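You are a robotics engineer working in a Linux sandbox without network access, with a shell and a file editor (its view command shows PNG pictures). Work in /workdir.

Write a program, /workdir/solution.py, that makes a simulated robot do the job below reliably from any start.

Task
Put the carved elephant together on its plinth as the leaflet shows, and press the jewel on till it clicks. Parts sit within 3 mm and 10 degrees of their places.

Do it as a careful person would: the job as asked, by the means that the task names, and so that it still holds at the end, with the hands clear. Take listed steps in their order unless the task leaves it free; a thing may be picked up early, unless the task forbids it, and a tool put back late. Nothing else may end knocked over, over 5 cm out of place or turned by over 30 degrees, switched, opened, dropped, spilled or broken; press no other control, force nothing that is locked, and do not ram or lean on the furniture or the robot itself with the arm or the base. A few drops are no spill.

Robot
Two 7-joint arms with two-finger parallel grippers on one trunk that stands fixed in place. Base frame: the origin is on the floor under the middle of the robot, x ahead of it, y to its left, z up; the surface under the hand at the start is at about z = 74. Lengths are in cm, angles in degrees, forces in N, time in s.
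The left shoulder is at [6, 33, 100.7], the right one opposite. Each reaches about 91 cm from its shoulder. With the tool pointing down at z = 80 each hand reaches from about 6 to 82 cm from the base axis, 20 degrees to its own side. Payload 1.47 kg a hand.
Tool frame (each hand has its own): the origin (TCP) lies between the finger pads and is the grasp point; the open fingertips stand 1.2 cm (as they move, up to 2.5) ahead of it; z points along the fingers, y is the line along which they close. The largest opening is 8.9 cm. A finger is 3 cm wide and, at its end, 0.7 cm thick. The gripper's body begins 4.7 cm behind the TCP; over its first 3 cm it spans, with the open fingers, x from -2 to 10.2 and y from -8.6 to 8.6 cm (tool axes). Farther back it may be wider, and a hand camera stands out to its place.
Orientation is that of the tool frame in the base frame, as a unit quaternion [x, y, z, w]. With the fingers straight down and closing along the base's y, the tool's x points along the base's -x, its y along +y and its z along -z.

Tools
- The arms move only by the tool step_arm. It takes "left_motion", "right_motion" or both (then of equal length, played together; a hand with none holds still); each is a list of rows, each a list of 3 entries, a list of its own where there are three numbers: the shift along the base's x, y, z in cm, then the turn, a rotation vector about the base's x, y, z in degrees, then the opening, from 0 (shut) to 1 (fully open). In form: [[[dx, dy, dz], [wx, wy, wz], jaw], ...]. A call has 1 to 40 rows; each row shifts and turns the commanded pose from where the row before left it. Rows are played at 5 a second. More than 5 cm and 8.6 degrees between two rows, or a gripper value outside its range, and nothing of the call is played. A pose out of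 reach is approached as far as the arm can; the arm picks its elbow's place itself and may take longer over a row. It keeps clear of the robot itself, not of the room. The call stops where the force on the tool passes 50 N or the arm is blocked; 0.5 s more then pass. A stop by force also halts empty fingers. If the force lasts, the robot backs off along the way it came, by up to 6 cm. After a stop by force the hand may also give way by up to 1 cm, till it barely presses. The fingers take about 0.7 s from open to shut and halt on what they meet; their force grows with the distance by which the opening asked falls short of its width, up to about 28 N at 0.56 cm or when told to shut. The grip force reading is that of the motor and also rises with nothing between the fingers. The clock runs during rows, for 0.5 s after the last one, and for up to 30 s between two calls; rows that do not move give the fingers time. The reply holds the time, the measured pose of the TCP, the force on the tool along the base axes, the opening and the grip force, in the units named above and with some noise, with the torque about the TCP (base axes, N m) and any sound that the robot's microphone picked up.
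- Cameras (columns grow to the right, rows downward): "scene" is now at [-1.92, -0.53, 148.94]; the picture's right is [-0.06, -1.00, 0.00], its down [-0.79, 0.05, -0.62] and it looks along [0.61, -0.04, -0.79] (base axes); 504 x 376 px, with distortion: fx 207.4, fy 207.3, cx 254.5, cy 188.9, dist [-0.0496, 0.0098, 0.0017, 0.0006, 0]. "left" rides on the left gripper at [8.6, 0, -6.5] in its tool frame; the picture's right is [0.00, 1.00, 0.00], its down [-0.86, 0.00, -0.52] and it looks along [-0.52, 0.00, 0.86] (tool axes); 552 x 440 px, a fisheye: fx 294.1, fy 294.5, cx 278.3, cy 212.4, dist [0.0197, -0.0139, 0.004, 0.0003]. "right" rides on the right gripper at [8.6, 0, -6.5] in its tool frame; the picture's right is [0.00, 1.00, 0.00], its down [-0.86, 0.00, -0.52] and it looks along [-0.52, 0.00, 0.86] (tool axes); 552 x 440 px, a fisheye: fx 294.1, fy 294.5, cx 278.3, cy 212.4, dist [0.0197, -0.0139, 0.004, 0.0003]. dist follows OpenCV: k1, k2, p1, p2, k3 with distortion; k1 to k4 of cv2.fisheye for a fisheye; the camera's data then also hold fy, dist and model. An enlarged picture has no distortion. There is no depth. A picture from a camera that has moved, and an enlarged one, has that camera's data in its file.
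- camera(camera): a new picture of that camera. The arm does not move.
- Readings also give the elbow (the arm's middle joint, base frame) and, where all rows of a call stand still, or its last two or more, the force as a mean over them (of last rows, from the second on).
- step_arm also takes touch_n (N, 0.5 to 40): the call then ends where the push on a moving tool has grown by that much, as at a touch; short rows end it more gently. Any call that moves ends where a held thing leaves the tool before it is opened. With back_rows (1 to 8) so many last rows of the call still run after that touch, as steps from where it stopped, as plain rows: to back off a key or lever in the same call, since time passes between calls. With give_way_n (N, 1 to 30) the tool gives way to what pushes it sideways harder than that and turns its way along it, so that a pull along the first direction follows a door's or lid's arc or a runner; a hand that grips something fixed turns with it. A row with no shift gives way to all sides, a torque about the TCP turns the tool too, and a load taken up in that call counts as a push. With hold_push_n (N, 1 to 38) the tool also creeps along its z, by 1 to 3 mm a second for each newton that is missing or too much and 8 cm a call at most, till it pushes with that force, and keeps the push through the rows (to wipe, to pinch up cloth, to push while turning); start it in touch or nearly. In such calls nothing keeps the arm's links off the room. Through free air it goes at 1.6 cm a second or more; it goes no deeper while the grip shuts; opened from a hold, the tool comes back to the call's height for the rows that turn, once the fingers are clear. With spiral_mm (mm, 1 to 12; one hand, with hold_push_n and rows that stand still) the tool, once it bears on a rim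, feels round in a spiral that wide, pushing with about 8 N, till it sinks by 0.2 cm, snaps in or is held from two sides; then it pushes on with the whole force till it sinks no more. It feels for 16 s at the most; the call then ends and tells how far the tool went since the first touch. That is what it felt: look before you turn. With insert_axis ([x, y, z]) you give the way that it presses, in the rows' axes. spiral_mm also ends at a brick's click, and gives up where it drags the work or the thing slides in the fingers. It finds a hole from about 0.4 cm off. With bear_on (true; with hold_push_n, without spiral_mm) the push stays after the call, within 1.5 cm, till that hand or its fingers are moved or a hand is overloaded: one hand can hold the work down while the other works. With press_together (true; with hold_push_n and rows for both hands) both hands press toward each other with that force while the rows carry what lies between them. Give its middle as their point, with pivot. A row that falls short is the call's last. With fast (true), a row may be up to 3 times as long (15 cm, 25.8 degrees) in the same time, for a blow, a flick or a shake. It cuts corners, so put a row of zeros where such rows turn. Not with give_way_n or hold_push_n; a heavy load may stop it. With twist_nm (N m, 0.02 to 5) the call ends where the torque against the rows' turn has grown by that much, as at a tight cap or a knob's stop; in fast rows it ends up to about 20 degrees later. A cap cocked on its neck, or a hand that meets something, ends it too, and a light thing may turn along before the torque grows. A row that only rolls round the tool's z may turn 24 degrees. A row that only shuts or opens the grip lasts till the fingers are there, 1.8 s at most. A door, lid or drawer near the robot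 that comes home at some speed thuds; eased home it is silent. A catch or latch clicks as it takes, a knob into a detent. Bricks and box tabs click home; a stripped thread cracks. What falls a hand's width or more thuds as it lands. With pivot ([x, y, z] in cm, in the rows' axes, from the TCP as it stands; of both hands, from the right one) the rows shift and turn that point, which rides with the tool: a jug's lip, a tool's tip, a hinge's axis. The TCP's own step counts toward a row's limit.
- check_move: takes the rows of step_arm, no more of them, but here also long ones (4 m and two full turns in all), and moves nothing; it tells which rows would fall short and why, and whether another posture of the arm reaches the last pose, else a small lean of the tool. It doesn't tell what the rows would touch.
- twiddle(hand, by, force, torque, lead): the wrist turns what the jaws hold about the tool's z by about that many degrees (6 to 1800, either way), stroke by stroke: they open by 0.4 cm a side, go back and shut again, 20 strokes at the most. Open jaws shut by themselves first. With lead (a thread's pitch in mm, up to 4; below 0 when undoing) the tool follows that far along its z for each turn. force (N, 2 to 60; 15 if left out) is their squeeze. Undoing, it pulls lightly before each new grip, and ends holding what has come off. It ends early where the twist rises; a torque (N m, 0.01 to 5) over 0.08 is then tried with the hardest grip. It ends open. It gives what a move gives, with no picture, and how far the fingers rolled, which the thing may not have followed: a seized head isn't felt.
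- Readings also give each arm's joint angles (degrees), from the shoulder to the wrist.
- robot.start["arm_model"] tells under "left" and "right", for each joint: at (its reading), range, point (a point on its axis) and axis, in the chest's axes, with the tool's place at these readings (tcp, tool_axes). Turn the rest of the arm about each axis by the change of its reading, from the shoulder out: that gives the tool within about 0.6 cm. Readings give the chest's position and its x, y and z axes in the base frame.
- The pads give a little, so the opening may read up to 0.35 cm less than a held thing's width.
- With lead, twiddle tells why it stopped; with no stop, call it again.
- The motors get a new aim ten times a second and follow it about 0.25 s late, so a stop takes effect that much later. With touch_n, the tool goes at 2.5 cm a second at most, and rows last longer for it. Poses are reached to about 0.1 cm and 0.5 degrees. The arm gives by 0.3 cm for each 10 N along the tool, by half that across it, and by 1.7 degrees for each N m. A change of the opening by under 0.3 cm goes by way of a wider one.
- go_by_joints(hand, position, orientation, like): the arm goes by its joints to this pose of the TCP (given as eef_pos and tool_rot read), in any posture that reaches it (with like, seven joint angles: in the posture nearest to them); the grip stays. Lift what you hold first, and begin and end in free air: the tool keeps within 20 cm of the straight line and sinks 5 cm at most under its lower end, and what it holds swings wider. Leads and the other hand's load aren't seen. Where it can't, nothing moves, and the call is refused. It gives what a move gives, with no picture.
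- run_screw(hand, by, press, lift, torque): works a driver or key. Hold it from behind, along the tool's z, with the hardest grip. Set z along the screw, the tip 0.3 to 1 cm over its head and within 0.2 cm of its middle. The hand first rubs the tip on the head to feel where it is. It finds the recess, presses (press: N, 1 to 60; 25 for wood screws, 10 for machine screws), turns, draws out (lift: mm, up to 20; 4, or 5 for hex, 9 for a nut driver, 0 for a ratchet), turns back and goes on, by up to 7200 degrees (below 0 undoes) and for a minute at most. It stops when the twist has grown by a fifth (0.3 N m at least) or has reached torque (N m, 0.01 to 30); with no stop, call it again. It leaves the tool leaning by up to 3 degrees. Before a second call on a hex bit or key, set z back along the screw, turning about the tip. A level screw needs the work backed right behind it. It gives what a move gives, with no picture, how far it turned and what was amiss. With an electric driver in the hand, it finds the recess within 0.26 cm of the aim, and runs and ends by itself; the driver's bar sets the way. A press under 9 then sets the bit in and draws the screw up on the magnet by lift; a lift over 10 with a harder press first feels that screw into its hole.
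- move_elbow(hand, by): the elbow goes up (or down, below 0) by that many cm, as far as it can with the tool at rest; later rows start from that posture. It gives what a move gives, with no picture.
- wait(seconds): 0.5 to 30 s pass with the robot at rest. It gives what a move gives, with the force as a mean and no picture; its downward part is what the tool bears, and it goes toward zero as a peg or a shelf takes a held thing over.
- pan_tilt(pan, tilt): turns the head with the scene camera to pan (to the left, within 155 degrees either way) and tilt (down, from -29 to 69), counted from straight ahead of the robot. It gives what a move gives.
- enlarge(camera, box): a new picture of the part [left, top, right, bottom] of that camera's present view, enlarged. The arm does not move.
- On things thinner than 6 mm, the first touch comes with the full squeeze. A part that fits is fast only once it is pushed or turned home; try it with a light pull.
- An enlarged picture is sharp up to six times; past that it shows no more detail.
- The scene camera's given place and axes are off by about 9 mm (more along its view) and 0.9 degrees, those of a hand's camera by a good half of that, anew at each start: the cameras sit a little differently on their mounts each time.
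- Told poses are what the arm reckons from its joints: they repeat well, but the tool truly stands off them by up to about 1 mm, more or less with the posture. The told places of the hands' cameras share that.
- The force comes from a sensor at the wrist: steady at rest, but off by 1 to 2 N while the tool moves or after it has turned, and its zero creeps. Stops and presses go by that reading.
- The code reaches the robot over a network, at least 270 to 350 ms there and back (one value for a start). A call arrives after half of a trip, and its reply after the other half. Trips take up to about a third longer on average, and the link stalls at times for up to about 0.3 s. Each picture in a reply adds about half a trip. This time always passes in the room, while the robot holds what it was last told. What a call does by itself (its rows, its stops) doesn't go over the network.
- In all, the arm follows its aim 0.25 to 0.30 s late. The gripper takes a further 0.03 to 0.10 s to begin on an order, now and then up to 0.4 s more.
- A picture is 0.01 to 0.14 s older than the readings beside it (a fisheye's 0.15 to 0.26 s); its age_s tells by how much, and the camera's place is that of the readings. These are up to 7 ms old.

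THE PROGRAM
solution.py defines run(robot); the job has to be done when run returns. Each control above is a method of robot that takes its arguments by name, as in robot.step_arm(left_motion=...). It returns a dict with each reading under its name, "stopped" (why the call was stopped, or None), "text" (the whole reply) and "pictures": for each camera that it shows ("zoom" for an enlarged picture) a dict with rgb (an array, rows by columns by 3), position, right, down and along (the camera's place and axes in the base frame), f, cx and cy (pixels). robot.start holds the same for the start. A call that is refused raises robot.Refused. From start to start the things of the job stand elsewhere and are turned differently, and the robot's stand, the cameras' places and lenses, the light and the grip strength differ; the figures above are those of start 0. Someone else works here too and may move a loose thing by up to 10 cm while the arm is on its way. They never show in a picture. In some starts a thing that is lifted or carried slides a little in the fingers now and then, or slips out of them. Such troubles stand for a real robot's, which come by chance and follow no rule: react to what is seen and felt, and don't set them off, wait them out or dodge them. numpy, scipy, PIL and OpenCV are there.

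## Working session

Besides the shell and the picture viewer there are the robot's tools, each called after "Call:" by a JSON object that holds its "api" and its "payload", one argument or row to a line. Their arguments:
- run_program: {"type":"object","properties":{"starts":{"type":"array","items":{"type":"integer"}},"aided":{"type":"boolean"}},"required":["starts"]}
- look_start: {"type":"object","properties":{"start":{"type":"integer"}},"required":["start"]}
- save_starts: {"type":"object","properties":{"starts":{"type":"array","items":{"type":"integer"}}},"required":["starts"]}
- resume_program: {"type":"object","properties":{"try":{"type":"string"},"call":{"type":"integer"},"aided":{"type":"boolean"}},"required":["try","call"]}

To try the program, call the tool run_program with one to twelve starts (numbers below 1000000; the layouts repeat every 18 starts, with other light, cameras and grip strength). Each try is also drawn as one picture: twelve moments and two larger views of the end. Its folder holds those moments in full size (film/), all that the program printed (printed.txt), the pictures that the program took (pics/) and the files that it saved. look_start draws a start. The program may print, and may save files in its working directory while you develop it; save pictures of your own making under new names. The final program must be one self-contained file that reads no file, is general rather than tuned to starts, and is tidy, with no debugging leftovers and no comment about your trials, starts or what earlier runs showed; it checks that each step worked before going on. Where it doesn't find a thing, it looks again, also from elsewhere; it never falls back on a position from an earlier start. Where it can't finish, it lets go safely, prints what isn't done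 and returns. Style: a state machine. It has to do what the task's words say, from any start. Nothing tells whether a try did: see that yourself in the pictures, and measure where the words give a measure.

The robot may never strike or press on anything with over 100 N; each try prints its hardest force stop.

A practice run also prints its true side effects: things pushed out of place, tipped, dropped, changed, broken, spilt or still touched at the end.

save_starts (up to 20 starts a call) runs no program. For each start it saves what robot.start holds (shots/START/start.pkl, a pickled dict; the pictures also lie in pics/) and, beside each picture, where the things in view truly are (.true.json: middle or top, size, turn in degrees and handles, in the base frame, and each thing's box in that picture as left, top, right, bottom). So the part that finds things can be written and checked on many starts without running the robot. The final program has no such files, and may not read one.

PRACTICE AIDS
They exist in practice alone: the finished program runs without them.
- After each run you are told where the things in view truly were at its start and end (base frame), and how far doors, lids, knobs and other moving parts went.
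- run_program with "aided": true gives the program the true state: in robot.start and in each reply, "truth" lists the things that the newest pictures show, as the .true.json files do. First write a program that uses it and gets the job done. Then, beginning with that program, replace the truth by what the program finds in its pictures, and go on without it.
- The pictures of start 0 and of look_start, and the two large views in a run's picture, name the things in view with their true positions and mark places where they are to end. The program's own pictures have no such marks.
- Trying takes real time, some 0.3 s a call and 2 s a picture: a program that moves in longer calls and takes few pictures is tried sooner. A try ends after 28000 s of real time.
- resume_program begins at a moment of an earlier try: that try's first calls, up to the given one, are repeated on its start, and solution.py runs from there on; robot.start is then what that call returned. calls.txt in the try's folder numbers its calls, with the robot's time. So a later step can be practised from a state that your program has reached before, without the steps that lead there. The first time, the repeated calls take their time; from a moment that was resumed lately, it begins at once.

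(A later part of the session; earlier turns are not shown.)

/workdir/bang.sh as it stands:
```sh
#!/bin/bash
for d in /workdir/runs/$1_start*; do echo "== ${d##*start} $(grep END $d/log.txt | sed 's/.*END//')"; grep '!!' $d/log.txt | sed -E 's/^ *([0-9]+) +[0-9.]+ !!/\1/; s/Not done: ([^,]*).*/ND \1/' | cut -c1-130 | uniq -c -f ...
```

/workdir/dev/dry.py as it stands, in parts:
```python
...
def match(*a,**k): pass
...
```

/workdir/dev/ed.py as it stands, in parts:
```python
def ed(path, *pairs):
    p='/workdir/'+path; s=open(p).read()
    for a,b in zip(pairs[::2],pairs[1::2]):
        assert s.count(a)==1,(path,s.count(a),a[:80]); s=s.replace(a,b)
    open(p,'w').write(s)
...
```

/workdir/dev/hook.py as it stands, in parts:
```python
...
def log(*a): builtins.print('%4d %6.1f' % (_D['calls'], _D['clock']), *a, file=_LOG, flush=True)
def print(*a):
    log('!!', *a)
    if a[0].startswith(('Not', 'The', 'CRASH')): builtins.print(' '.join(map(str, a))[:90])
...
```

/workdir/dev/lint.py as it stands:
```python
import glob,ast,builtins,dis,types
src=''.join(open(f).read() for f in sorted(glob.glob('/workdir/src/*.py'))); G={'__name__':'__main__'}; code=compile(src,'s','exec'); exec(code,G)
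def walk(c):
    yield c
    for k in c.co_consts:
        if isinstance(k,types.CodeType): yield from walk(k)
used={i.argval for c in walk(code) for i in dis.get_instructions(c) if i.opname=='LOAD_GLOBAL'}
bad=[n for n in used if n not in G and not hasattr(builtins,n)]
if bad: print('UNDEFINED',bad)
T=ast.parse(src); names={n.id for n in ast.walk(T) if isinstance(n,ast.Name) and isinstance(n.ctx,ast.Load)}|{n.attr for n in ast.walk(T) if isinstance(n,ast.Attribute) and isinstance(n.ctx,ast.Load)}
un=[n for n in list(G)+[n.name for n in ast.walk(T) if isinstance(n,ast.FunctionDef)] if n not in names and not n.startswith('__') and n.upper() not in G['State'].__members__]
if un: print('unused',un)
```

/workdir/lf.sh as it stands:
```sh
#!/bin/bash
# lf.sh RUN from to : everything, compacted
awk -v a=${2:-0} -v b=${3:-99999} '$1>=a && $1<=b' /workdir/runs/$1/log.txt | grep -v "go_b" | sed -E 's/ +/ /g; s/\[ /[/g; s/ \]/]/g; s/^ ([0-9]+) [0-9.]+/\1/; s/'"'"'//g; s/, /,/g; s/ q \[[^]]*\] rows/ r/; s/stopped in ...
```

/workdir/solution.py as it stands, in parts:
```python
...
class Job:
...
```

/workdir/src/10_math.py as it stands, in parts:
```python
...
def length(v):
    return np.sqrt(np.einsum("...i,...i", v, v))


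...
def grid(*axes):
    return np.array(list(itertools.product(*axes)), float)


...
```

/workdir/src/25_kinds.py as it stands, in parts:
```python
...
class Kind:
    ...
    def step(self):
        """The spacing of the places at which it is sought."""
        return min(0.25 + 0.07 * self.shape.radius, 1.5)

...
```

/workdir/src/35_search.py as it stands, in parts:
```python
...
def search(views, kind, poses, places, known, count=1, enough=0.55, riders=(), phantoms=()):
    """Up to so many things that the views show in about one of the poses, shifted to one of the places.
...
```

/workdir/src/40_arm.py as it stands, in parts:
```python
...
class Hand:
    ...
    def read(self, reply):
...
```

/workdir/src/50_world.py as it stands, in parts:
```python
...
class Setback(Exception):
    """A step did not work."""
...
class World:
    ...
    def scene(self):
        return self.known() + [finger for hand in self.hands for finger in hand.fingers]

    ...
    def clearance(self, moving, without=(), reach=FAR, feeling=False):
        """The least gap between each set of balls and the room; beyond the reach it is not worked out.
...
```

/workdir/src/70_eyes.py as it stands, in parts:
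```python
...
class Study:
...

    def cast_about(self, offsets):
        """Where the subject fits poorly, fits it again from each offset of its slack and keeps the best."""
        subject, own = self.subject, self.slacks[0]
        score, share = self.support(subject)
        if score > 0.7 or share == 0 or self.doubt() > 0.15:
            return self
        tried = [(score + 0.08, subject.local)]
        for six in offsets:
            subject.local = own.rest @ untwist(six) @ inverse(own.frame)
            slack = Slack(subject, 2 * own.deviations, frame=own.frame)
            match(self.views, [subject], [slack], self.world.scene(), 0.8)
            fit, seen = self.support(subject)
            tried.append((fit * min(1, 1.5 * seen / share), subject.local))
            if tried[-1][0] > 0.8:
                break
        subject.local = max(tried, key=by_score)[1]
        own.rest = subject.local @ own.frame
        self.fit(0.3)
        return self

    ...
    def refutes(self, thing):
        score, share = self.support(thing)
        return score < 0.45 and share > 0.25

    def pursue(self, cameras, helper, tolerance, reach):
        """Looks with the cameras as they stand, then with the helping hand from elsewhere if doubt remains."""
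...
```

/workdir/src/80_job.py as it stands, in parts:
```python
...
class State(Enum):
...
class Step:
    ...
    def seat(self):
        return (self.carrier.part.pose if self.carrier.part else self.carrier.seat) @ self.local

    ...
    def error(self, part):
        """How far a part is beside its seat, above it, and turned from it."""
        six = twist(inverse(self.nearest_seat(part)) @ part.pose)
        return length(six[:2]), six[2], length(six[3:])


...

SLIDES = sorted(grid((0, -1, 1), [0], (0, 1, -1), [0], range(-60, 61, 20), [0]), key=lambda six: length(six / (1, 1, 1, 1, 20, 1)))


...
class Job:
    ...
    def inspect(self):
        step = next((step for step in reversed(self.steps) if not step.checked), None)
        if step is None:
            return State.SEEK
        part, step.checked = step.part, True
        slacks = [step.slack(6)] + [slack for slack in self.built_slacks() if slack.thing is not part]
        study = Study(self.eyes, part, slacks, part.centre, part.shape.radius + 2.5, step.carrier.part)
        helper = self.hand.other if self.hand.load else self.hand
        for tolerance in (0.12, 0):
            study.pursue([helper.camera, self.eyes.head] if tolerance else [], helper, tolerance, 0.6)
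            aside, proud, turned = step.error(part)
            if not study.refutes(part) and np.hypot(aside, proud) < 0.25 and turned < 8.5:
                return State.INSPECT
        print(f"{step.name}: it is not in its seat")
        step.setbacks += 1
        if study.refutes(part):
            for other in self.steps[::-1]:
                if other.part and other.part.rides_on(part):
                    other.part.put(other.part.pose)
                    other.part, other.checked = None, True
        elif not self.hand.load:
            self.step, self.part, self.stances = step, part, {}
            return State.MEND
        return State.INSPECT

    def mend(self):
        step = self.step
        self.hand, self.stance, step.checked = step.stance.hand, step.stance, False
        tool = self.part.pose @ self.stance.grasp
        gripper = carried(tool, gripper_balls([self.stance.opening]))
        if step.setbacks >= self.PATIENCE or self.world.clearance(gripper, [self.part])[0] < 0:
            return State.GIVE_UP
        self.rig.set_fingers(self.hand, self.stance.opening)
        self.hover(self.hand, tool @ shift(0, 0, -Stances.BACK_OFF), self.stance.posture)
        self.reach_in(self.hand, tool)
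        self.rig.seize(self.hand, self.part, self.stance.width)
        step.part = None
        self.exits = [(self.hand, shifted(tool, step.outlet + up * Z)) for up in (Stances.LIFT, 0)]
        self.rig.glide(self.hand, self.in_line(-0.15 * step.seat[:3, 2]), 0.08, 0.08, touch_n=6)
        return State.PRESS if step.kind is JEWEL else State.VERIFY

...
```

View /workdir/v/a.png

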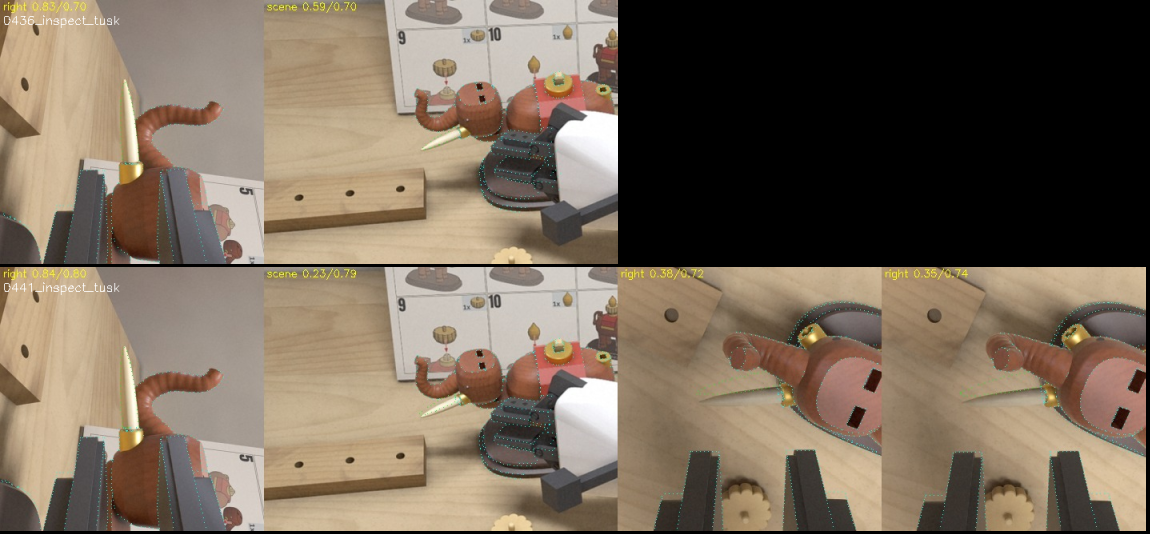

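```bash
cd /workdir && python3 -c "
import cv2,numpy as np
a=cv2.imread('runs/031_start82/d0441_inspect_tusk.jpg'); b=cv2.imread('runs/031_start82/d0436_inspect_tusk.jpg'); print(a.shape,b.shape)
k=1.25
def c(i,x,y,w=110,h=80): 
    x=int(x*k);y=int(y*k); return cv2.resize(i[y-h:y+h,x-w:x+w],None,fx=2.6,fy=2.6,interpolation=cv2.INTER_CUBIC)
cv2.imwrite('v/a.png',np.vstack([np.hstack([c(b,455,125),c(a,455,125)]),np.hstack([c(a,760,115),c(a,1020,115)])]))
"; cat src/30_vision.py
```

```text
(330, 1432, 3) (330, 772, 3)
# ------------------------------------------------------------------ vision

# How light, red and yellow each material looks beside the table top.
LOOKS = {
    "table": (0, 0, 0), "room": (-0.1, -0.3, -0.45), "paper": (0.4, -0.35, -0.45),
    "red": (-0.6, 1.2, -0.1), "cloth": (-0.4, 2.2, -0.4), "gold": (0, 0.35, 1.2),
    "pale": (0.05, 0, 0.1), "ivory": (0.3, -0.15, -0.2), "oak": (-0.35, 0.2, 0.1),
    "dark": (-0.8, -0.1, -0.5), "black": (-1.5, -0.4, -0.5), "hole": (-2.2, 0.5, 0),
}
CHANNELS = np.array([[1 / 3, 1 / 3, 1 / 3], [2.5, -2.5, 0], [0, 1.5, -1.5]], np.float32)


class Thing:
    """Something with a pose relative to its parent.  Without a kind it is a bare frame."""

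    def __init__(self, kind=None, local=np.eye(4), parent=None):
        self.kind, self.shape, self.local, self.parent = kind, kind and kind.shape, local, parent

    @property
    def pose(self):
        return self.local if self.parent is None else self.parent.pose @ self.local

    @property
    def centre(self):
        return apply(self.pose, self.shape.centre)

    @property
    def bottom(self):
        return apply(self.pose, self.shape.points)[:, 2].min()

    def put(self, pose, parent=None):
        self.parent, self.local = parent, pose if parent is None else inverse(parent.pose) @ pose

    def rides_on(self, other):
        return self is other or (self.parent is not None and self.parent.rides_on(other))


@dataclass
class Outline:
    """Sample points on the visible edges of a thing."""
    points: np.ndarray
    pixels: np.ndarray
    normals: np.ndarray
    contrasts: np.ndarray
    edges: np.ndarray
    share: float


def edge_evidence(steps, contrasts):
    """Strength of colour steps, chiefly of those that go the expected way."""
    trust = 0.8 * np.minimum(1, length(contrasts) / 0.7)
    return trust * np.maximum(0, (steps * unit(contrasts)).sum(-1)) + (1 - trust) * length(steps)


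class View:
    """A picture without distortion, with the robot's state at that moment.

    The lens rides on a frame whose told pose may be a little off: by the wobble.
    """

    def __init__(self, lens, focal, centre, size, rgb=None, frozen=None, spheres=NO_BALLS, camera=None):
        self.lens, self.focal, self.centre, self.size = lens, focal, np.array(centre), np.array(size)
        self.rgb, self.frozen, self.spheres, self.camera = rgb, frozen or {}, spheres, camera
        self.wobble = Thing()

    @cached_property
    def colours(self):
        return np.log(cv2.GaussianBlur(self.rgb.astype(np.float32), (0, 0), 0.8) + 14) @ CHANNELS.T

    def chain(self, thing):
        """The pose of a thing in this picture, and those of the frames that carry it."""
        if thing is None:
            return np.eye(4), {}
        pose, frames = self.chain(thing.parent)
        pose = frames[thing] = pose @ self.frozen.get(thing, thing.local)
        if thing is self.lens.parent:
            pose = frames[self.wobble] = pose @ self.wobble.local
        return pose, frames

    def pose(self, thing=None):
        return self.chain(thing or self.lens)[0]

    def project(self, points):
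        seen = apply(inverse(self.pose()), points)
        return self.centre + self.focal * seen[..., :2] / np.maximum(seen[..., 2:], 1e-3)

    def margin(self, pixels):
        return np.minimum(pixels, self.size - 1 - pixels).min(-1)

    def contains(self, pixels, margin=3):
        return self.margin(pixels) > margin

    def scale(self, points):
        """Pixels per cm at the points."""
        return self.focal / np.maximum(apply(inverse(self.pose()), points)[..., 2], 2)

    def behind_robot(self, points):
        eye = self.pose()[:3, 3]
        spheres = self.spheres[length(self.spheres[:, :3] - eye) > self.spheres[:, 3] + 2]
        along = unit(points - eye) @ (spheres[:, :3] - eye).T
        aside = length(spheres[:, :3] - eye) ** 2 - along ** 2
        return ((aside < spheres[:, 3] ** 2) & (along > 0) & (along < length(points - eye)[:, None])).any(1)

    def outline(self, thing, scene, spacing, margin=3):
        shape, pose, eye = thing.shape, self.pose(thing), self.pose()[:3, 3]
        ends, faces, owner = shape.edges
        facing = faces[..., :3] @ apply(inverse(pose), eye) + faces[..., 3] > 0
        sharp = (faces[:, 0, :3] * faces[:, 1, :3]).sum(1) < 0.62
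        edges = np.flatnonzero((facing[:, 0] != facing[:, 1]) | (facing.all(1) & sharp))
        first, last = (apply(pose, shape.points[ends[edges, k]]) for k in (0, 1))
        runs = self.project(last) - self.project(first)
        lengths = np.minimum(length(runs), 3000) + 1e-9
        stations = np.arange(spacing / 2, lengths.sum(), spacing)
        rows = np.searchsorted(np.cumsum(lengths), stations)
        left = (np.cumsum(lengths)[rows] - stations) / lengths[rows]
        points, edges = last[rows] + (first - last)[rows] * left[:, None], edges[rows]
        pixels, normals = self.project(points), unit(runs[rows, ::-1] * (1, -1))
        outward = self.project(points + 0.01 * faces[edges, :, :3].sum(1) @ pose[:3, :3].T) - pixels
        normals *= np.where((normals * outward).sum(1) < 0, -1, 1)[:, None]

        rays, depth = unit(points - eye), length(points - eye)
        gap, beyond = np.full(len(rays), np.inf), np.full(len(rays), "room", "U5")
        material, crease, own = shape.materials[owner[edges]], facing[edges].all(1), None
        for other in [thing] + [t for t in scene if t is not thing]:
            back = inverse(self.pose(other))
            middle = apply(self.pose(other), other.shape.centre) - eye
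            near = np.flatnonzero(middle @ middle - (rays @ middle) ** 2 < other.shape.radius ** 2 + 0.1)
            near = near if own is None else near[own[near]]
            if len(near):
                hits = other.shape.cast(apply(back, eye), rays[near] @ back[:3, :3].T) - depth[near, None]
                if other is thing:
                    hits[np.arange(len(near)), owner[edges[near]]] = np.inf
                closer = hits.min(1) < gap[near]
                gap[near[closer]] = hits.min(1)[closer]
                beyond[near[closer]] = other.shape.materials[hits.argmin(1)[closer]]
            if other is thing:
                own = (gap > -0.06) & ((beyond != material) | (gap > np.where(crease, 0.05, 0.5)))
        keep = own & (gap > -0.12) & self.contains(pixels, margin) & ~self.behind_robot(points)
        contrasts = np.array([np.subtract(LOOKS[b], LOOKS[m]) for m, b in zip(material[keep], beyond[keep])])
        contrasts = contrasts.reshape(-1, 3) * (~crease | (material == "hole"))[keep, None]
        return Outline(points[keep], pixels[keep], normals[keep], contrasts, edges[keep],
                       keep.sum() / max(own.sum(), 1))

    def edges_across(self, outline, reach):
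        """Offsets (pixels) and strengths of the picture's edges across each sample."""
        offsets = np.arange(-int(reach) - 3, int(reach) + 4)
        spots = outline.pixels[:, None] + outline.normals[:, None] * offsets[:, None]
        along = outline.normals[:, None, ::-1] * (1, -1)
        profile = sum(cv2.remap(self.colours, (spots + k * along).astype(np.float32), None, cv2.INTER_LINEAR,
                                borderMode=cv2.BORDER_REPLICATE) for k in (-2, 0, 2)) / 3
        steps = profile[:, 3:] - profile[:, :-3]
        evidence = edge_evidence(steps, outline.contrasts[:, None])
        before, here, after = evidence[:, :-2], evidence[:, 1:-1], evidence[:, 2:]
        peak = (here > before) & (here >= after)
        fine = np.where(peak, 0.5 * (before - after) / np.minimum(before + after - 2 * here, -1e-6), 0)
        toward_light = 0.6 * steps[:, 1:-1, 0]  # on a logarithmic scale a blurred edge seems to lie in the dark
        return offsets[1:-4] + 1.5 + fine + toward_light, here * peak

    def support(self, thing, scene):
        """How well the picture bears out a thing's pose (0 to 1), and the share of it in sight."""
        outline = self.outline(thing, scene, 4)
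        if len(outline.points) < 6:
            return 0.0, 0.0
        blur = 0.8 + 0.025 * self.scale(outline.points.mean(0))
        offsets, strength = self.edges_across(outline, 3 * blur)
        needed = 0.04 + 0.08 * np.minimum(length(outline.contrasts), 1.5)[:, None]
        found = np.minimum(strength / needed / 2, 1) * np.exp(-0.5 * (offsets / blur) ** 4)
        return found.max(1).mean(), outline.share


class Slack:
    """How far a frame may be from a given local pose: six deviations, in the axes of `frame`."""

    def __init__(self, thing, deviations, local=None, frame=np.eye(4)):
        self.thing, self.frame = thing, frame
        self.deviations = np.repeat(deviations, 3) if len(deviations) == 2 else np.array(deviations)
        self.rest = (thing.local if local is None else local) @ frame

    def offset(self):
        return twist(inverse(self.rest) @ self.thing.local @ self.frame)

    def move(self, six):
        self.thing.local = self.thing.local @ self.frame @ untwist(six) @ inverse(self.frame)


def sensitivity(view, thing, outline, slacks):
    """By how many pixels each sample moves across its edge for each freedom of the slacks."""
    camera, carrying_lens = view.chain(view.lens)
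    carrying_thing = view.chain(thing)[1]
    seen = apply(inverse(camera), outline.points)
    lean = -(outline.normals * seen[:, :2]).sum(1) / seen[:, 2]
    pull = np.column_stack([outline.normals, lean]) * view.focal / seen[:, 2:] @ camera[:3, :3].T
    table = np.zeros((len(pull), len(slacks), 6))
    for column, slack in enumerate(slacks):
        for sign, frames in ((1, carrying_thing), (-1, carrying_lens)):
            if slack.thing in frames:
                frame = frames[slack.thing] @ slack.frame
                force = pull @ frame[:3, :3]
                moment = np.radians(np.cross(apply(inverse(frame), outline.points), force))
                table[:, column] += sign * np.hstack([force, moment])
    return table.reshape(len(pull), 6 * len(slacks))


def match(views, things, slacks, scene, reach):
    """Moves the slack frames till the things' outlines lie on edges, sought within reach (cm)."""
    stiffness = np.concatenate([slack.deviations for slack in slacks]) ** -2.0
    for span in np.geomspace(reach, 0.08, 2 + (reach > 0.15) + (reach > 0.6)):
        terms = []
        for view, thing in itertools.product(views, things):
            outline = view.outline(thing, scene, np.clip(view.scale(view.pose(thing)[:3, 3]) / 6, 3, 8))
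            if len(outline.points) > 3:
                scale = view.scale(outline.points.mean(0))
                offsets, strength = view.edges_across(outline, 2 + span * scale)
                terms.append((sensitivity(view, thing, outline, slacks), offsets,
                              np.minimum(strength, 0.7) ** 2, scale))
        start = np.concatenate([slack.offset() for slack in slacks])
        step = np.zeros(len(start))
        for fraction in np.geomspace(0.5, 0.15, 7):
            matrix, vector = np.diag(stiffness), -stiffness * start
            for table, offsets, strength, scale in terms:
                blur = 0.6 + fraction * span * scale
                odds = strength * np.exp(-0.5 * ((offsets - (table @ step)[:, None]) / blur) ** 2)
                total = odds.sum(1) + 1e-12
                weighted = table.T * total / (total + 0.01) / (1 + (0.04 + 0.5 * fraction * span) * scale) ** 2
                matrix = matrix + weighted @ table
                vector = vector + weighted @ ((odds * offsets).sum(1) / total)
            step = np.linalg.solve(matrix, vector)
        for slack, six in zip(slacks, step.reshape(-1, 6)):
            slack.move(six)


def support(views, thing, scene):
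    """Support for a thing's pose over several views, and the largest share of it in sight."""
    scores, shares = np.array([(0, 0)] + [view.support(thing, scene) for view in views]).T
    return scores @ shares / max(shares.sum(), 1e-9), shares.max()
```

View /workdir/v/a.png

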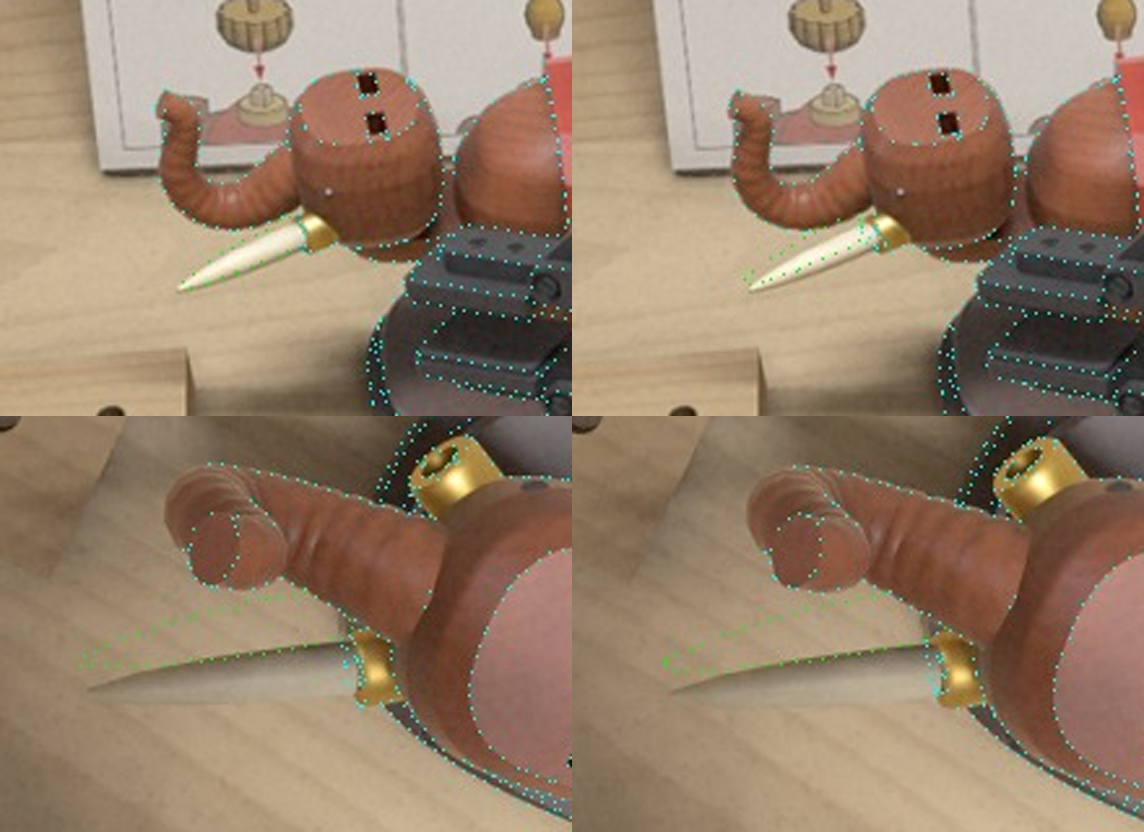

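```bash
cd /workdir && cat dev/hook.py; cat > v/insp.py <<'EOF'
import re,glob,collections,numpy as np
R=collections.defaultdict(list)
for f in sorted(glob.glob('/workdir/runs/02[158]_*/log.txt')+glob.glob('/workdir/runs/031_*/log.txt')):
    st=None
    for l in open(f):
        w=l.split()
        m=re.search(r'\b([A-Z_]{4,})\b',l)
        if m and 'fit' not in w: st=m.group(1)
        if st=='INSPECT' and 'fit' in w and 'err' in w:
            k=w[w.index('fit')+1]
            g=lambda n:[float(x) for x in re.search(n+r' \[([^\]]*)\]',l).group(1).split()]
            R[k].append(g('sup')+g('err')+[f.split('/')[-2],w[0]])
for k,v in R.items():
    a=np.array([x[:5] for x in v]); 
    print(k,len(v),'sup min/5%/med',np.percentile(a[:,0],[0,5,50]).round(2),'aside',np.percentile(a[:,2],[50,90,100]).round(2),'proud',np.percentile(a[:,3],[0,10,50,90,100]).round(2),'turn',np.percentile(a[:,4],[50,90,100]).round(1))
    for x in v:
        if np.hypot(x[2],x[3])>0.25 or x[4]>8.5 or x[0]<0.6: print('    ',x)
EOF
python3 v/insp.py
```

```text
# ===================== development hook =====================
import builtins, pickle, time, os, glob, io, traceback, types
cv2.setNumThreads(1)
np.set_printoptions(suppress=True, precision=2, linewidth=220)
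_LOG = open('log.txt', 'w'); _D = dict(calls=0, clock=0.0, pic=0, truth={}, job=None, t0=time.time())
def log(*a): builtins.print('%4d %6.1f' % (_D['calls'], _D['clock']), *a, file=_LOG, flush=True)
def print(*a):
    log('!!', *a)
    if a[0].startswith(('Not', 'The', 'CRASH')): builtins.print(' '.join(map(str, a))[:90])
class _Robot:
    def __init__(s, r): s._r = r; s.start = r.start; s.Refused = r.Refused
    def __getattr__(s, name):
        def call(**kw):
            try: r = getattr(s._r, name)(**kw)
            except s._r.Refused as e: log('REFUSED', name, e); raise
            _D['calls'] += 1; _D['clock'] = r.get('clock', _D['clock'])
            if r.get('truth'): _D['truth'] = r['truth']
            h = kw.get('hand') or next((k[:-7] for k in kw if k.endswith('_motion')), None)
            if h:
                heard = [l for l in r['text'].split('\n') if any(w in l for w in ('sound', 'heard', 'click', 'thud'))]
                extra = 'dq %.0f' % np.abs(np.subtract(kw['like'], r[h + '_joint angles'])).max() if 'like' in kw else 'rows %d %s' % (len(kw[h + '_motion']), {k: v for k, v in kw.items() if not k.endswith('_motion')} or '')
                log('   ', name[:4], h[0], np.array(r[h + '_eef_pos']), 'F', r[h + '_contact_force'], 'w', r[h + '_width'], 'q', np.round(r[h + '_joint angles']).astype(int), extra, (r['stopped'] or '')[:150], *heard)
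            return r
        return call
def _draw(view, things, scene, size=330):
    sc = size / view.size[1]; im = cv2.resize((255 * (view.rgb[..., ::-1] / 255) ** .7).astype(np.uint8), None, fx=sc, fy=sc, interpolation=cv2.INTER_AREA)
    for k, t in enumerate(things):
        for p in (view.outline(t, scene, 5 / sc).pixels + .5) * sc: im[int(p[1]), int(p[0])] = (0, 255, 0) if k == 0 else (255, 255, 0)
    cv2.putText(im, '%s %.2f/%.2f' % (view.camera.name, *view.support(things[0], scene)), (3, 12), 0, .42, (0, 255, 255), 1)
    return im
def _sheet(views, things, tag, size=330):
    if not views: return
    job = _D['job']; sc = job.world.scene(); ims = [_draw(v, things + [f for h in job.rig.hands for f in h.fingers], sc, size) for v in views]
    rows = [np.hstack(ims[k:k + 4]) for k in range(0, len(ims), 4)]; w = max(r.shape[1] for r in rows)
    cv2.imwrite('d%04d_%s.jpg' % (_D['calls'], tag), np.vstack([np.pad(r, ((0, 0), (0, w - r.shape[1]), (0, 0))) for r in rows]), [1, 92])
def _true(t):
    c = [x for x in _D['truth'] or [] if x['name'].endswith(t.kind.name)]
    if not c: return ''
    x = min(c, key=lambda x: length(t.centre - x['centre'])); return 'true-est %s yaw %s/%.0f tilt %s' % (x['centre'] - t.centre, x.get('yaw'), heading(t.pose), x.get('tilt'))
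_fit = Study.fit
def _fit2(s, reach):
    before = s.subject.pose; r = _fit(s, reach); job = _D['job']
    log('  fit', s.subject.kind.name, [v.camera.name[0] for v in s.views], 'moved', twist(inverse(before) @ s.subject.pose), 'doubt %.3f' % s.doubt(), 'sup', np.array(s.support(s.subject)),
        *(['ref', np.array(s.support(s.reference)), 'err', np.array(next((t for t in job.steps if t.part is s.subject), job.step).error(s.subject))] if s.reference else []), _true(s.subject))
    _sheet(s.views, [s.subject] + [t for t in s.things if t is not s.subject], job.state.name.lower() + '_' + s.subject.kind.name); return r
Study.fit = _fit2
_stock = Eyes.take_stock
def _stock2(s, views, *a, **k):
    old = list(s.world.things); r = _stock(s, views, *a, **k)
    log('  stock', ', '.join('%s %.2f %s' % (t.kind.name, support(views, t, s.world.scene())[0], t.centre[:2].round()) for t in s.world.things if t not in old), 'MISSING', [k.name for k in s.missing().elements()])
    _sheet(views, s.world.known(), 'stock', 376); return r
Eyes.take_stock = _stock2
_cal = Eyes.calibrate
def _cal2(s):
    views = _cal(s); w = s.world; _sheet(views[6:], w.of(PLINTH) + w.known(), 'cal')
    log('  cal table', twist(w.table.pose) - [*TABLE_HALF, 0, 0, 0], 'leaflet', twist(w.of(LEAFLET)[0].pose), 'plinth', twist(w.of(PLINTH)[0].pose), _true(w.of(PLINTH)[0]))
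    for c in [s.head] + [h.camera for h in w.hands]: log('  lens', c.name, twist(inverse(c.mount) @ c.lens.local), [twist(v.wobble.local)[:3].round(2).tolist() for v in views[6:] if v.camera is c])
Eyes.calibrate = _cal2
def _named(): return {k: v for k, v in globals().items() if isinstance(v, (type, Kind, Shape, types.FunctionType)) and getattr(v, '__module__', None) == __name__}
class _P(pickle.Pickler):
    def persistent_id(s, o):
        if isinstance(o, _Robot): return 'robot'
        if isinstance(o, State): return 'State.' + o.name
        return s.ids.get(id(o))
class _U(pickle.Unpickler):
    def persistent_load(s, n): return s.robot if n == 'robot' else eval(n)
def _save(job):
    if job.state.name in ('PICK', 'APPROACH', 'DRAG', 'DONE'): return
    keep = job.study, job.stances; job.stances = {}
    if job.state.name not in ('PLAN',): job.study = None
    else:
        for v in job.study.views: v.__dict__.pop('colours', None)
    with open('s%04d_%s.pkl' % (_D['calls'], job.state.name), 'wb') as f:
        p = _P(f); N = _named(); p.ids = {id(v): k for k, v in N.items()}; p.ids.update({id(v.shape): k + '.shape' for k, v in N.items() if isinstance(v, Kind)}); p.dump(job)
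    job.study, job.stances = keep
def _load(path, robot):
    u = _U(open(path, 'rb')); u.robot = robot; job = u.load()
    for h in job.rig.hands: h.__dict__.setdefault('trail', []); h.__dict__.setdefault('tries', 0); h.__dict__.setdefault('mishaps', [])
    for h in job.rig.hands: h.arm.__dict__.setdefault('refused', [])
    job.eyes.__dict__.setdefault('phantoms', []); job.__dict__.setdefault('troubles', Counter()); job.__dict__.setdefault('accessible', set())
    return job
def _wrap(name):
    f = getattr(Job, name)
    def g(job):
        _D['job'] = job; _save(job); t = time.process_time(); log(name.upper(), job.step.name, '(real %.0f cpu %.0f)' % (time.time() - _D['t0'], t))
        if STOP and (job.step.name, name.upper()) == STOP: return State.DONE
        r = f(job)
        if name in ('plan', 'route') and job.stance: s = job.stance; log('  stance', s.hand.name, 'cost %.1f tilt %.0f' % (s.cost, angle_between(s.tool[:3, 2], -Z)), 'tip', apply(s.grasp, [0, 0, fingertip(s.width)]), 'dir', s.grasp[:3, 2], 'q', s.posture.round())
        return r
    setattr(Job, name, g)
for _s in State:
    if _s is not State.DONE: _wrap(_s.name.lower())
Job.PATIENCE = 7
def run(robot):
    robot = _Robot(robot)
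    try:
        if RESUME: _D['calls'] = int(os.path.basename(RESUME)[1:5]); _load('/workdir/' + RESUME, robot).run()
        else: Job(robot).run()
    except Exception as e: log(traceback.format_exc()); print("CRASH", repr(e))
    log('END real %.0f cpu %.0f' % (time.time() - _D['t0'], time.process_time()))
leg 178 sup min/5%/med [0.75 0.83 0.9 ] aside [0.04 0.07 0.11] proud [-0.04 -0.02  0.02  0.07  0.16] turn [0.4 0.9 3.9]
body 47 sup min/5%/med [0.67 0.75 0.81] aside [0.07 0.13 0.16] proud [-0.33 -0.17 -0.05  0.03  0.25] turn [0.9 1.5 1.8]
     [0.79, 1.0, 0.04, -0.33, 1.71, '021_start37', '269']
     [0.75, 1.0, 0.16, 0.25, 0.63, '025_start52', '274']
     [0.84, 1.0, 0.11, -0.25, 1.37, '028_start55', '286']
     [0.82, 1.0, 0.12, -0.25, 1.74, '031_start73', '288']
saddle 42 sup min/5%/med [0.75 0.8  0.86] aside [0.04 0.05 0.07] proud [-0.04 -0.02 -0.    0.05  0.09] turn [0.5 1.1 1.8]
head 42 sup min/5%/med [0.78 0.81 0.88] aside [0.04 0.08 0.15] proud [-0.13 -0.04  0.02  0.06  0.09] turn [0.5 1.3 3.3]
tusk 82 sup min/5%/med [0.45 0.7  0.86] aside [0.08 0.18 0.95] proud [-0.19 -0.11  0.03  0.06  0.11] turn [5.5 8.  9.3]
     [0.96, 0.8, 0.12, 0.03, 8.7, '021_start31', '839']
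     [0.77, 0.76, 0.05, 0.02, 9.27, '025_start44', '846']
     [0.9, 0.47, 0.22, -0.15, 4.0, '031_start61', '764']
     [0.71, 0.7, 0.47, -0.14, 2.68, '031_start82', '436']
     [0.45, 0.8, 0.95, -0.01, 3.26, '031_start82', '441']
     [0.53, 0.38, 0.11, -0.11, 0.73, '031_start94', '889']
ear 74 sup min/5%/med [0.75 0.8  0.86] aside [0.03 0.06 0.18] proud [-0.11  0.    0.02  0.05  0.11] turn [4.1 4.7 5.2]
tail 26 sup min/5%/med [0.83 0.86 0.92] aside [0.06 0.07 0.08] proud [-0.05  0.04  0.08  0.11  0.13] turn [6.8 7.1 7.2]
cup 26 sup min/5%/med [0.71 0.73 0.85] aside [0.05 0.07 0.15] proud [-0.09 -0.05 -0.03 -0.01  0.  ] turn [1.2 2.2 5. ]
jewel 13 sup min/5%/med [0.71 0.75 0.85] aside [0.03 0.06 0.06] proud [0.04 0.07 0.09 0.11 0.12] turn [0.6 2.4 2.8]
```

```bash
cd /workdir && cat > v/e.py <<'EOF'
exec(open('/workdir/dev/ed.py').read())
ed('src/70_eyes.py','''    def cast_about(self, offsets):''','''    def cast_about(self, offsets, reach=0.8):''',
'''            match(self.views, [subject], [slack], self.world.scene(), 0.8)
            fit, seen''','''            match(self.views, [subject], [slack], self.world.scene(), reach)
            fit, seen''')
ed('src/80_job.py','''SLIDES = sorted(grid((0, -1, 1), [0], (0, 1, -1), [0], range(-60, 61, 20), [0]), key=lambda six: length(six / (1, 1, 1, 1, 20, 1)))
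''','''# How a part may have shifted between the pads, and in its seat.
SLIDES = sorted(grid((0, -1, 1), [0], (0, 1, -1), [0], range(-60, 61, 20), [0]),
                key=lambda six: length(six / (1, 1, 1, 1, 20, 1)))
DROOPS = grid([0], [0], [0], (0, 5, -5), (0, 5, -5), [0])
''',
'''        helper = self.hand.other if self.hand.load else self.hand
        for tolerance in (0.12, 0):
            study.pursue([helper.camera, self.eyes.head] if tolerance else [], helper, tolerance, 0.6)
            aside, proud, turned = step.error(part)
            if not study.refutes(part) and np.hypot(aside, proud) < 0.25 and turned < 8.5:
                return State.INSPECT
        print(f"{step.name}: it is not in its seat")
        step.setbacks += 1
''','''        helper = self.hand.other if self.hand.load else self.hand
        for cameras, tolerance in (([helper.camera, self.eyes.head], 0.12), ([], 0)):
            part.local = slacks[0].rest
            study.pursue(cameras, helper, tolerance, 0.6).cast_about(DROOPS, 0.2)
            aside, proud, turned = step.error(part)
            if not study.refutes(part) and np.hypot(aside, proud) < 0.25 and turned < 9.5:
                return State.INSPECT
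        print(f"{step.name}: it is not in its seat")
        step.setbacks += 1
''',
'''        if step.setbacks >= self.PATIENCE or self.world.clearance(gripper, [self.part])[0] < 0:
            return State.GIVE_UP
''','''        if step.setbacks >= self.PATIENCE or self.world.clearance(gripper, [self.part])[0] < 0:
            raise Setback("it cannot be set right")
''')
EOF
python3 v/e.py && cat mk.sh dev/exp.py && cat src/60_rig.py
```

```text
#!/bin/bash
# mk.sh [resume pickle|-] [stop step] [stop state]: development build
cd /workdir; cat src/*.py dev/hook.py > solution.py
R=None; [ -n "$1" ] && [ "$1" != - ] && R="'$1'"; S=None; [ -n "$2" ] && S="('$2','$3')"
echo "RESUME=$R; STOP=$S" >> solution.py; python3 -m py_compile solution.py; rm -rf __pycache__
python3 dev/lint.py

def begin(robot):
    """job with a known world: from an earlier run's first CHOOSE pickle of this start if there is one"""
    if RESUME:
        robot = _Robot(robot); job = _load('/workdir/' + RESUME, robot); _D['job'] = job; job.rig.act('wait', seconds=.5); return job
    robot = _Robot(robot); m = re.search(r'start(\d+)', os.getcwd()); S = m[1] if m else START
    fs = sorted(glob.glob('/workdir/runs/*_start%s/s00*_CHOOSE.pkl' % S)); log(os.getcwd(), fs[-1:])
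    if fs:
        job = _load(fs[-1], robot); _D['job'] = job; job.rig.act('wait', seconds=.5)
        for h in job.rig.hands: job.rig.follow(h, [REST_POSTURE])
        job.rig.act('pan_tilt', pan=-5, tilt=50)
    else:
        job = Job(robot); job.survey(); job.calibrate()
    return job
def place_for(job, hand, tools, back, gap=1.0):
    """of some tool poses the easiest one clear of the things, with its hover posture"""
    w = job.world; B = gripper_balls([hand.width])
    ok = np.minimum(w.clearance(carried(shifted(tools, 1.2 * gap * unit(back)), B)), w.clearance(carried(shifted(tools, back), B))) > gap
    tools = tools[ok][np.argsort(length(tools[ok][:, :3, 3] - hand.tool.pose[:3, 3]))[:300]]
    q, c = w.postures(hand, shifted(tools, back), hand.other.balls(), haste=.01); k = c.argmin()
    return (tools[k], q[k]) if np.isfinite(c[k]) else None
def run(robot):
    try: experiment(begin(robot))
    except Exception as e: log(traceback.format_exc()); print("CRASH", repr(e))
# ------------------------------------------------------------------ moving

class Refusal(Setback):
    """The robot would not do what it was asked."""


def least_width(width):
    """Fingers that close farther than this do not hold a part where it is so wide."""
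    return max(0.25, 0.85 * width - 0.45)


class Rig:
    """The robot's controls, guarded by what is known of the room."""
    SQUEEZE = 0.47

    def __init__(self, robot):
        self.robot, self.steady, self.clicked = robot, True, False
        self.hands = left, right = [Hand(robot.start, name) for name in ("left", "right")]
        left.other, right.other = right, left
        self.world = World(self.hands, None, [])

    def ask(self, control, **arguments):
        try:
            reply = getattr(self.robot, control)(**arguments)
        except self.robot.Refused as refusal:
            raise Refusal(f"the robot refused: {refusal}") from None
        self.clicked |= bool(re.search("heard.*(snap|click)", reply["text"]))
        return reply

    def act(self, control, **arguments):
        reply = self.ask(control, **arguments)
        self.steady = control != "go_by_joints"
        for hand in self.hands:
            hand.read(reply)
        for hand in self.hands:
            if hand.load and hand.width < hand.load_width - 0.25:
                if self.squeeze(hand, hand.width, least_width(hand.load_width)):
                    raise Setback("the part has shifted in the fingers")
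                raise Setback(f"the {hand.unload().kind.name} slipped out of the fingers")
        return reply

    def settle(self):
        if not self.steady:
            self.act("wait", seconds=0.5)

    def play(self, hand, rows, **options):
        rows = [[list(map(float, six[:3])), list(map(float, six[3:])), float(opening / FULL_OPENING)]
                for six, opening in rows]
        return self.act("step_arm", **{f"{hand.name}_motion": rows}, **options)

    def set_fingers(self, hand, *openings):
        if openings != (hand.opening,):
            hand.opening = openings[-1]
            self.play(hand, [(np.zeros(6), opening) for opening in openings])

    def glide(self, hand, goal, first=2.0, last=2.0, **options):
        """Moves the tool straight to a pose; the first and the last rows are so long at most."""
        self.settle()
        start = hand.tool.pose
        six = np.concatenate([goal[:3, 3] - start[:3, 3], rotation_vector(goal @ inverse(start))])
        size, marks = max(length(six[:3]), length(six[3:]) / 4, 0.01), [0]
        fastest = 0.5 if options else 2.0
        while marks[-1] < size:
            row = first if first == last else min(first + 0.3 * marks[-1], last + 0.15 * (size - marks[-1]))
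            marks.append(min(size, marks[-1] + max(min(row, fastest), size / 39)))
        return self.play(hand, [(six * row / size, hand.opening) for row in np.diff(marks)], **options)

    def sweep(self, hand, goal, **options):
        """Glides through what should be free air."""
        stopped = self.glide(hand, goal, **options)["stopped"]
        if stopped or length(hand.tool.pose[:3, 3] - goal[:3, 3]) > 0.6:
            raise Setback(stopped or "the arm fell short")

    def travel(self, hand, posture):
        """Takes an arm to a posture round all obstacles."""
        if np.abs(posture - hand.posture).max() > 4:
            self.follow(hand, self.find_way(hand, posture))

    def find_way(self, hand, posture):
        """A roomy way, or else a narrow one.  The other arm, if empty, gives way if it has to."""
        way = self.world.way(hand, posture) or self.world.way(hand, posture, NARROW)
        if way is None and not hand.other.load:
            self.follow(hand.other, self.world.way(hand.other, REST_POSTURE, NARROW) or [])
            way = self.world.way(hand, posture, NARROW)
        if way is None:
            hand.arm.refused.append(np.array([hand.posture, posture]))
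            raise Setback(f"the {hand.name} arm has no free way")
        return way

    def follow(self, hand, way):
        """Takes an arm through some postures.  A stretch that the robot refuses is cut into shorter ones."""
        for posture in way:
            start, pose = hand.posture, hand.arm.forward(posture[None])[0][0]
            hand.trail.append(start)
            try:
                reply = self.act("go_by_joints", hand=hand.name, position=pose[:3, 3].tolist(), like=posture.tolist(),
                                 orientation=Rotation.from_matrix(pose[:3, :3]).as_quat().tolist())
            except Refusal:
                if length((posture - start) * hand.arm.LEVERS) > 10:
                    self.follow(hand, [(start + posture) / 2, posture])
                    continue
                reply = self.glide(hand, pose, touch_n=6)
            if reply["stopped"] or np.abs(hand.posture - posture).max() > 25:
                hand.arm.refused.append(np.array([start, way[-1]]))
                raise Setback(reply["stopped"] or f"the {hand.name} arm strayed from its way")

    def park(self, *hands):
        for hand in hands:
            self.travel(hand, REST_POSTURE)

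    def squeeze(self, hand, width, least):
        """Closes the fingers bit by bit till they bear on something, and tells whether it is wide enough.

        They press no harder than needed, so that a part that slips is not shot away.
        """
        hand.load_width = 0
        for _ in range(6):
            hand.opening = width - self.SQUEEZE if width > 0.65 else 0
            stopped = self.play(hand, [(np.zeros(6), hand.opening)])["stopped"]
            if hand.width < least or not stopped and (hand.opening == 0 or hand.width > width - 0.06):
                break
            width = hand.width
        hand.load_width = hand.width
        return hand.width >= least

    def seize(self, hand, part, width):
        """Closes the fingers on a part; if it is not between them, they open again."""
        opening = hand.opening
        if not self.squeeze(hand, width, least_width(width)) or hand.width > width + 0.22:
            self.set_fingers(hand, opening)
            raise Setback(f"the fingers did not get hold of the {part.kind.name}")
        part.put(part.pose, hand.tool)
        hand.load, hand.tries = part, 0

    def let_go(self, hand):
        self.set_fingers(hand, hand.width + 0.1, hand.width + 0.45, opening_for(hand.width))
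```

```bash
cd /workdir && cat > v/x_mend.py <<'EOF'

_insp = Job.inspect; _forced = set()
def _insp2(job):
    step = next((step for step in reversed(job.steps) if not step.checked), None)
    r = _insp(job)
    if step is job.step and step.name not in _forced and r is State.INSPECT:
        _forced.add(step.name); log('FORCED MEND'); job.step, job.part, job.stances = step, step.part, {}
        return State.MEND
    return r
Job.inspect = _insp2
EOF
./mk.sh runs/031_start82/s0434_INSPECT.pkl; cat v/x_mend.py >> solution.py
```

```text
(no output)
```

Call:
{"api": "resume_program", "payload": {
  "try": "031_start82",
  "call": 434,
  "aided": true
}}

```text
start 82: the program ran to its end; ended at 1801 s after 558 calls; force stops 0; side effects: none; picture: runs/032_start82/film.png
truly, at the start (base frame, cm): oval plinth middle [68.1, -1.1, 74.9], turned 96.0 degrees; elephant leg middle [83.8, 24.6, 77.2], turned 174.0 degrees; elephant leg middle [43.4, -1.0, 77.2], turned 162.0 degrees; elephant leg middle [72.8, 25.4, 75.2], turned -89.0 degrees; elephant leg middle [72.4, 17.3, 77.2], turned 70.0 degrees; elephant body middle [53.6, 31.5, 77.9], turned 69.0 degrees; elephant head middle [70.0, -18.2, 77.0], turned -64.0 degrees; elephant ear middle [55.6, -18.6, 78.1], turned 104.0 degrees; elephant ear middle [57.1, -25.0, 78.1], turned 104.0 degrees; elephant tail middle [63.9, -32.3, 75.1], turned -12.0 degrees; wooden tusk middle [79.7, -36.7, 75.7], turned -67.0 degrees; wooden tusk middle [84.3, -34.8, 75.7], turned -67.0 degrees; saddle middle [46.4, 13.8, 76.2], turned 68.0 degrees; lotus cup middle [54.5, 4.2, 75.5], turned -125.0 degrees; flame jewel middle [45.1, -29.5, 75.7], turned 133.0 degrees; ear holder middle [57.1,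 -25.0, 76.6], turned -76.0 degrees
truly, at the end (base frame, cm): oval plinth middle [68.1, -1.1, 74.9], turned 96.0 degrees; elephant leg middle [66.2, 1.6, 78.0], turned -165.0 degrees; elephant leg middle [69.9, -4.0, 78.0], turned -178.0 degrees; elephant leg middle [69.3, 2.0, 78.0], turned -34.0 degrees; elephant leg middle [66.9, -4.3, 78.0], turned 90.0 degrees; elephant body middle [67.9, 0.7, 84.3], turned 97.0 degrees; elephant head middle [66.9, 8.8, 85.6], turned 98.0 degrees; elephant ear middle [64.8, 6.1, 85.8], turned 98.0 degrees; elephant ear middle [69.6, 6.8, 85.8], turned -83.0 degrees; elephant tail middle [68.8, -6.4, 84.2], turned 97.0 degrees; wooden tusk middle [64.1, 10.2, 83.6], turned 38.0 degrees; wooden tusk middle [69.2, 10.9, 83.6], turned 156.0 degrees; saddle middle [68.1, -1.2, 85.1], turned 97.0 degrees; lotus cup middle [68.1, -1.2, 88.8], turned -83.0 degrees; flame jewel middle [68.1, -1.2, 91.1], turned -160.0 degrees; ear holder middle [57.1, -24.9, 76.6], turned -76.0 degrees
The elephant is together and the jewel has clicked.
```

```bash
cd /workdir; ./bang.sh 032; grep -E "FORCED|MEND" runs/032_start82/log.txt | cut -c1-60 | head -20; W=150 ./lf.sh 032_start82 434 462
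```

```text
== 82 
 left tusk (real 629 cpu 5)

 right tusk (real 973 cpu 115)

 left ear (real 1096 cpu 129)

 right ear (real 1243 cpu 147)

 tail (real 1564 cpu 185)

 cup (real 1774 cpu 212)

 jewel (real 1862 cpu 224)
 real 1965 cpu 254
843 cup: its square hole is not in line with the peg; turning it on by a petal
990 The elephant is together and the jewel has clicked.
 440  801.8 FORCED MEND
 440  801.8 MEND left tusk (real 629 cpu 5)
 546 1056.5 FORCED MEND
 546 1056.5 MEND right tusk (real 973 cpu 115)
 606 1153.7 FORCED MEND
 606 1153.7 MEND left ear (real 1096 cpu 129)
 668 1259.8 FORCED MEND
 668 1259.8 MEND right ear (real 1243 cpu 147)
 784 1478.0 FORCED MEND
 784 1478.0 MEND tail (real 1564 cpu 185)
 878 1621.0 FORCED MEND
 878 1621.0 MEND cup (real 1774 cpu 212)
 927 1702.3 FORCED MEND
 927 1702.3 MEND jewel (real 1862 cpu 224)
434 INSPECT left tusk 
436 fit tusk [r,s] moved [.38 .02 .02 -3.37 .63 -.15] d.102 sup [.71 .76] ref [.86 .97] err [.5 -.04 3.5] true-est [-.26 -.07 .06]
440 fit tusk [r,s,r,r] moved [.07 .03 .05 -3.76 5.16 .06] d.058 sup [.92 .81] ref [.92 1.] err [.07 .1 6.44] true-est [.01 .04 .01]
440 FORCED MEND
440 MEND left tusk 
443 step r [60.1 5.22 85.33] w 1.72 r 2 
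444 step r [62.16 9.04 84.36] w 1.72 r 15 {touch_n: 3.5} 
445 step r [62.16 9.03 84.36] w .8 r 1 
446 step r [62.35 8.5 84.54] w .8 r 21 {touch_n: 6} 
446 VERIFY left tusk 
448 fit tusk [s,r] moved [.01 .02 .01 .15 -.06 .14] d.105 sup [.67 .52] ref [.9 .7] err [.05 -.14 .18] true-est [0. .02 .05]
448 RELEASE left tusk 
449 step r [62.38 8.43 84.53] w 1.72 r 3 
450 step r [59.51 2.12 85.62] w 1.72 r 8 
450 INSPECT left tusk 
452 fit tusk [r,s] moved [-.03 .05 -.27 -4.45 2.54 -.53] d.103 sup [.78 .73] ref [.9 .94] err [.07 -.25 5.14] true-est [-.09 .19 .02]
457 fit tusk [r,s,r,r] moved [.02 .06 -.06 -5.01 2.33 .01] d.044 sup [.84 .79] ref [.9 .94] err [.08 .03 5.75] true-est [.01 .01 .02]
457 INSPECT left tusk 
457 SEEK left tusk 
```

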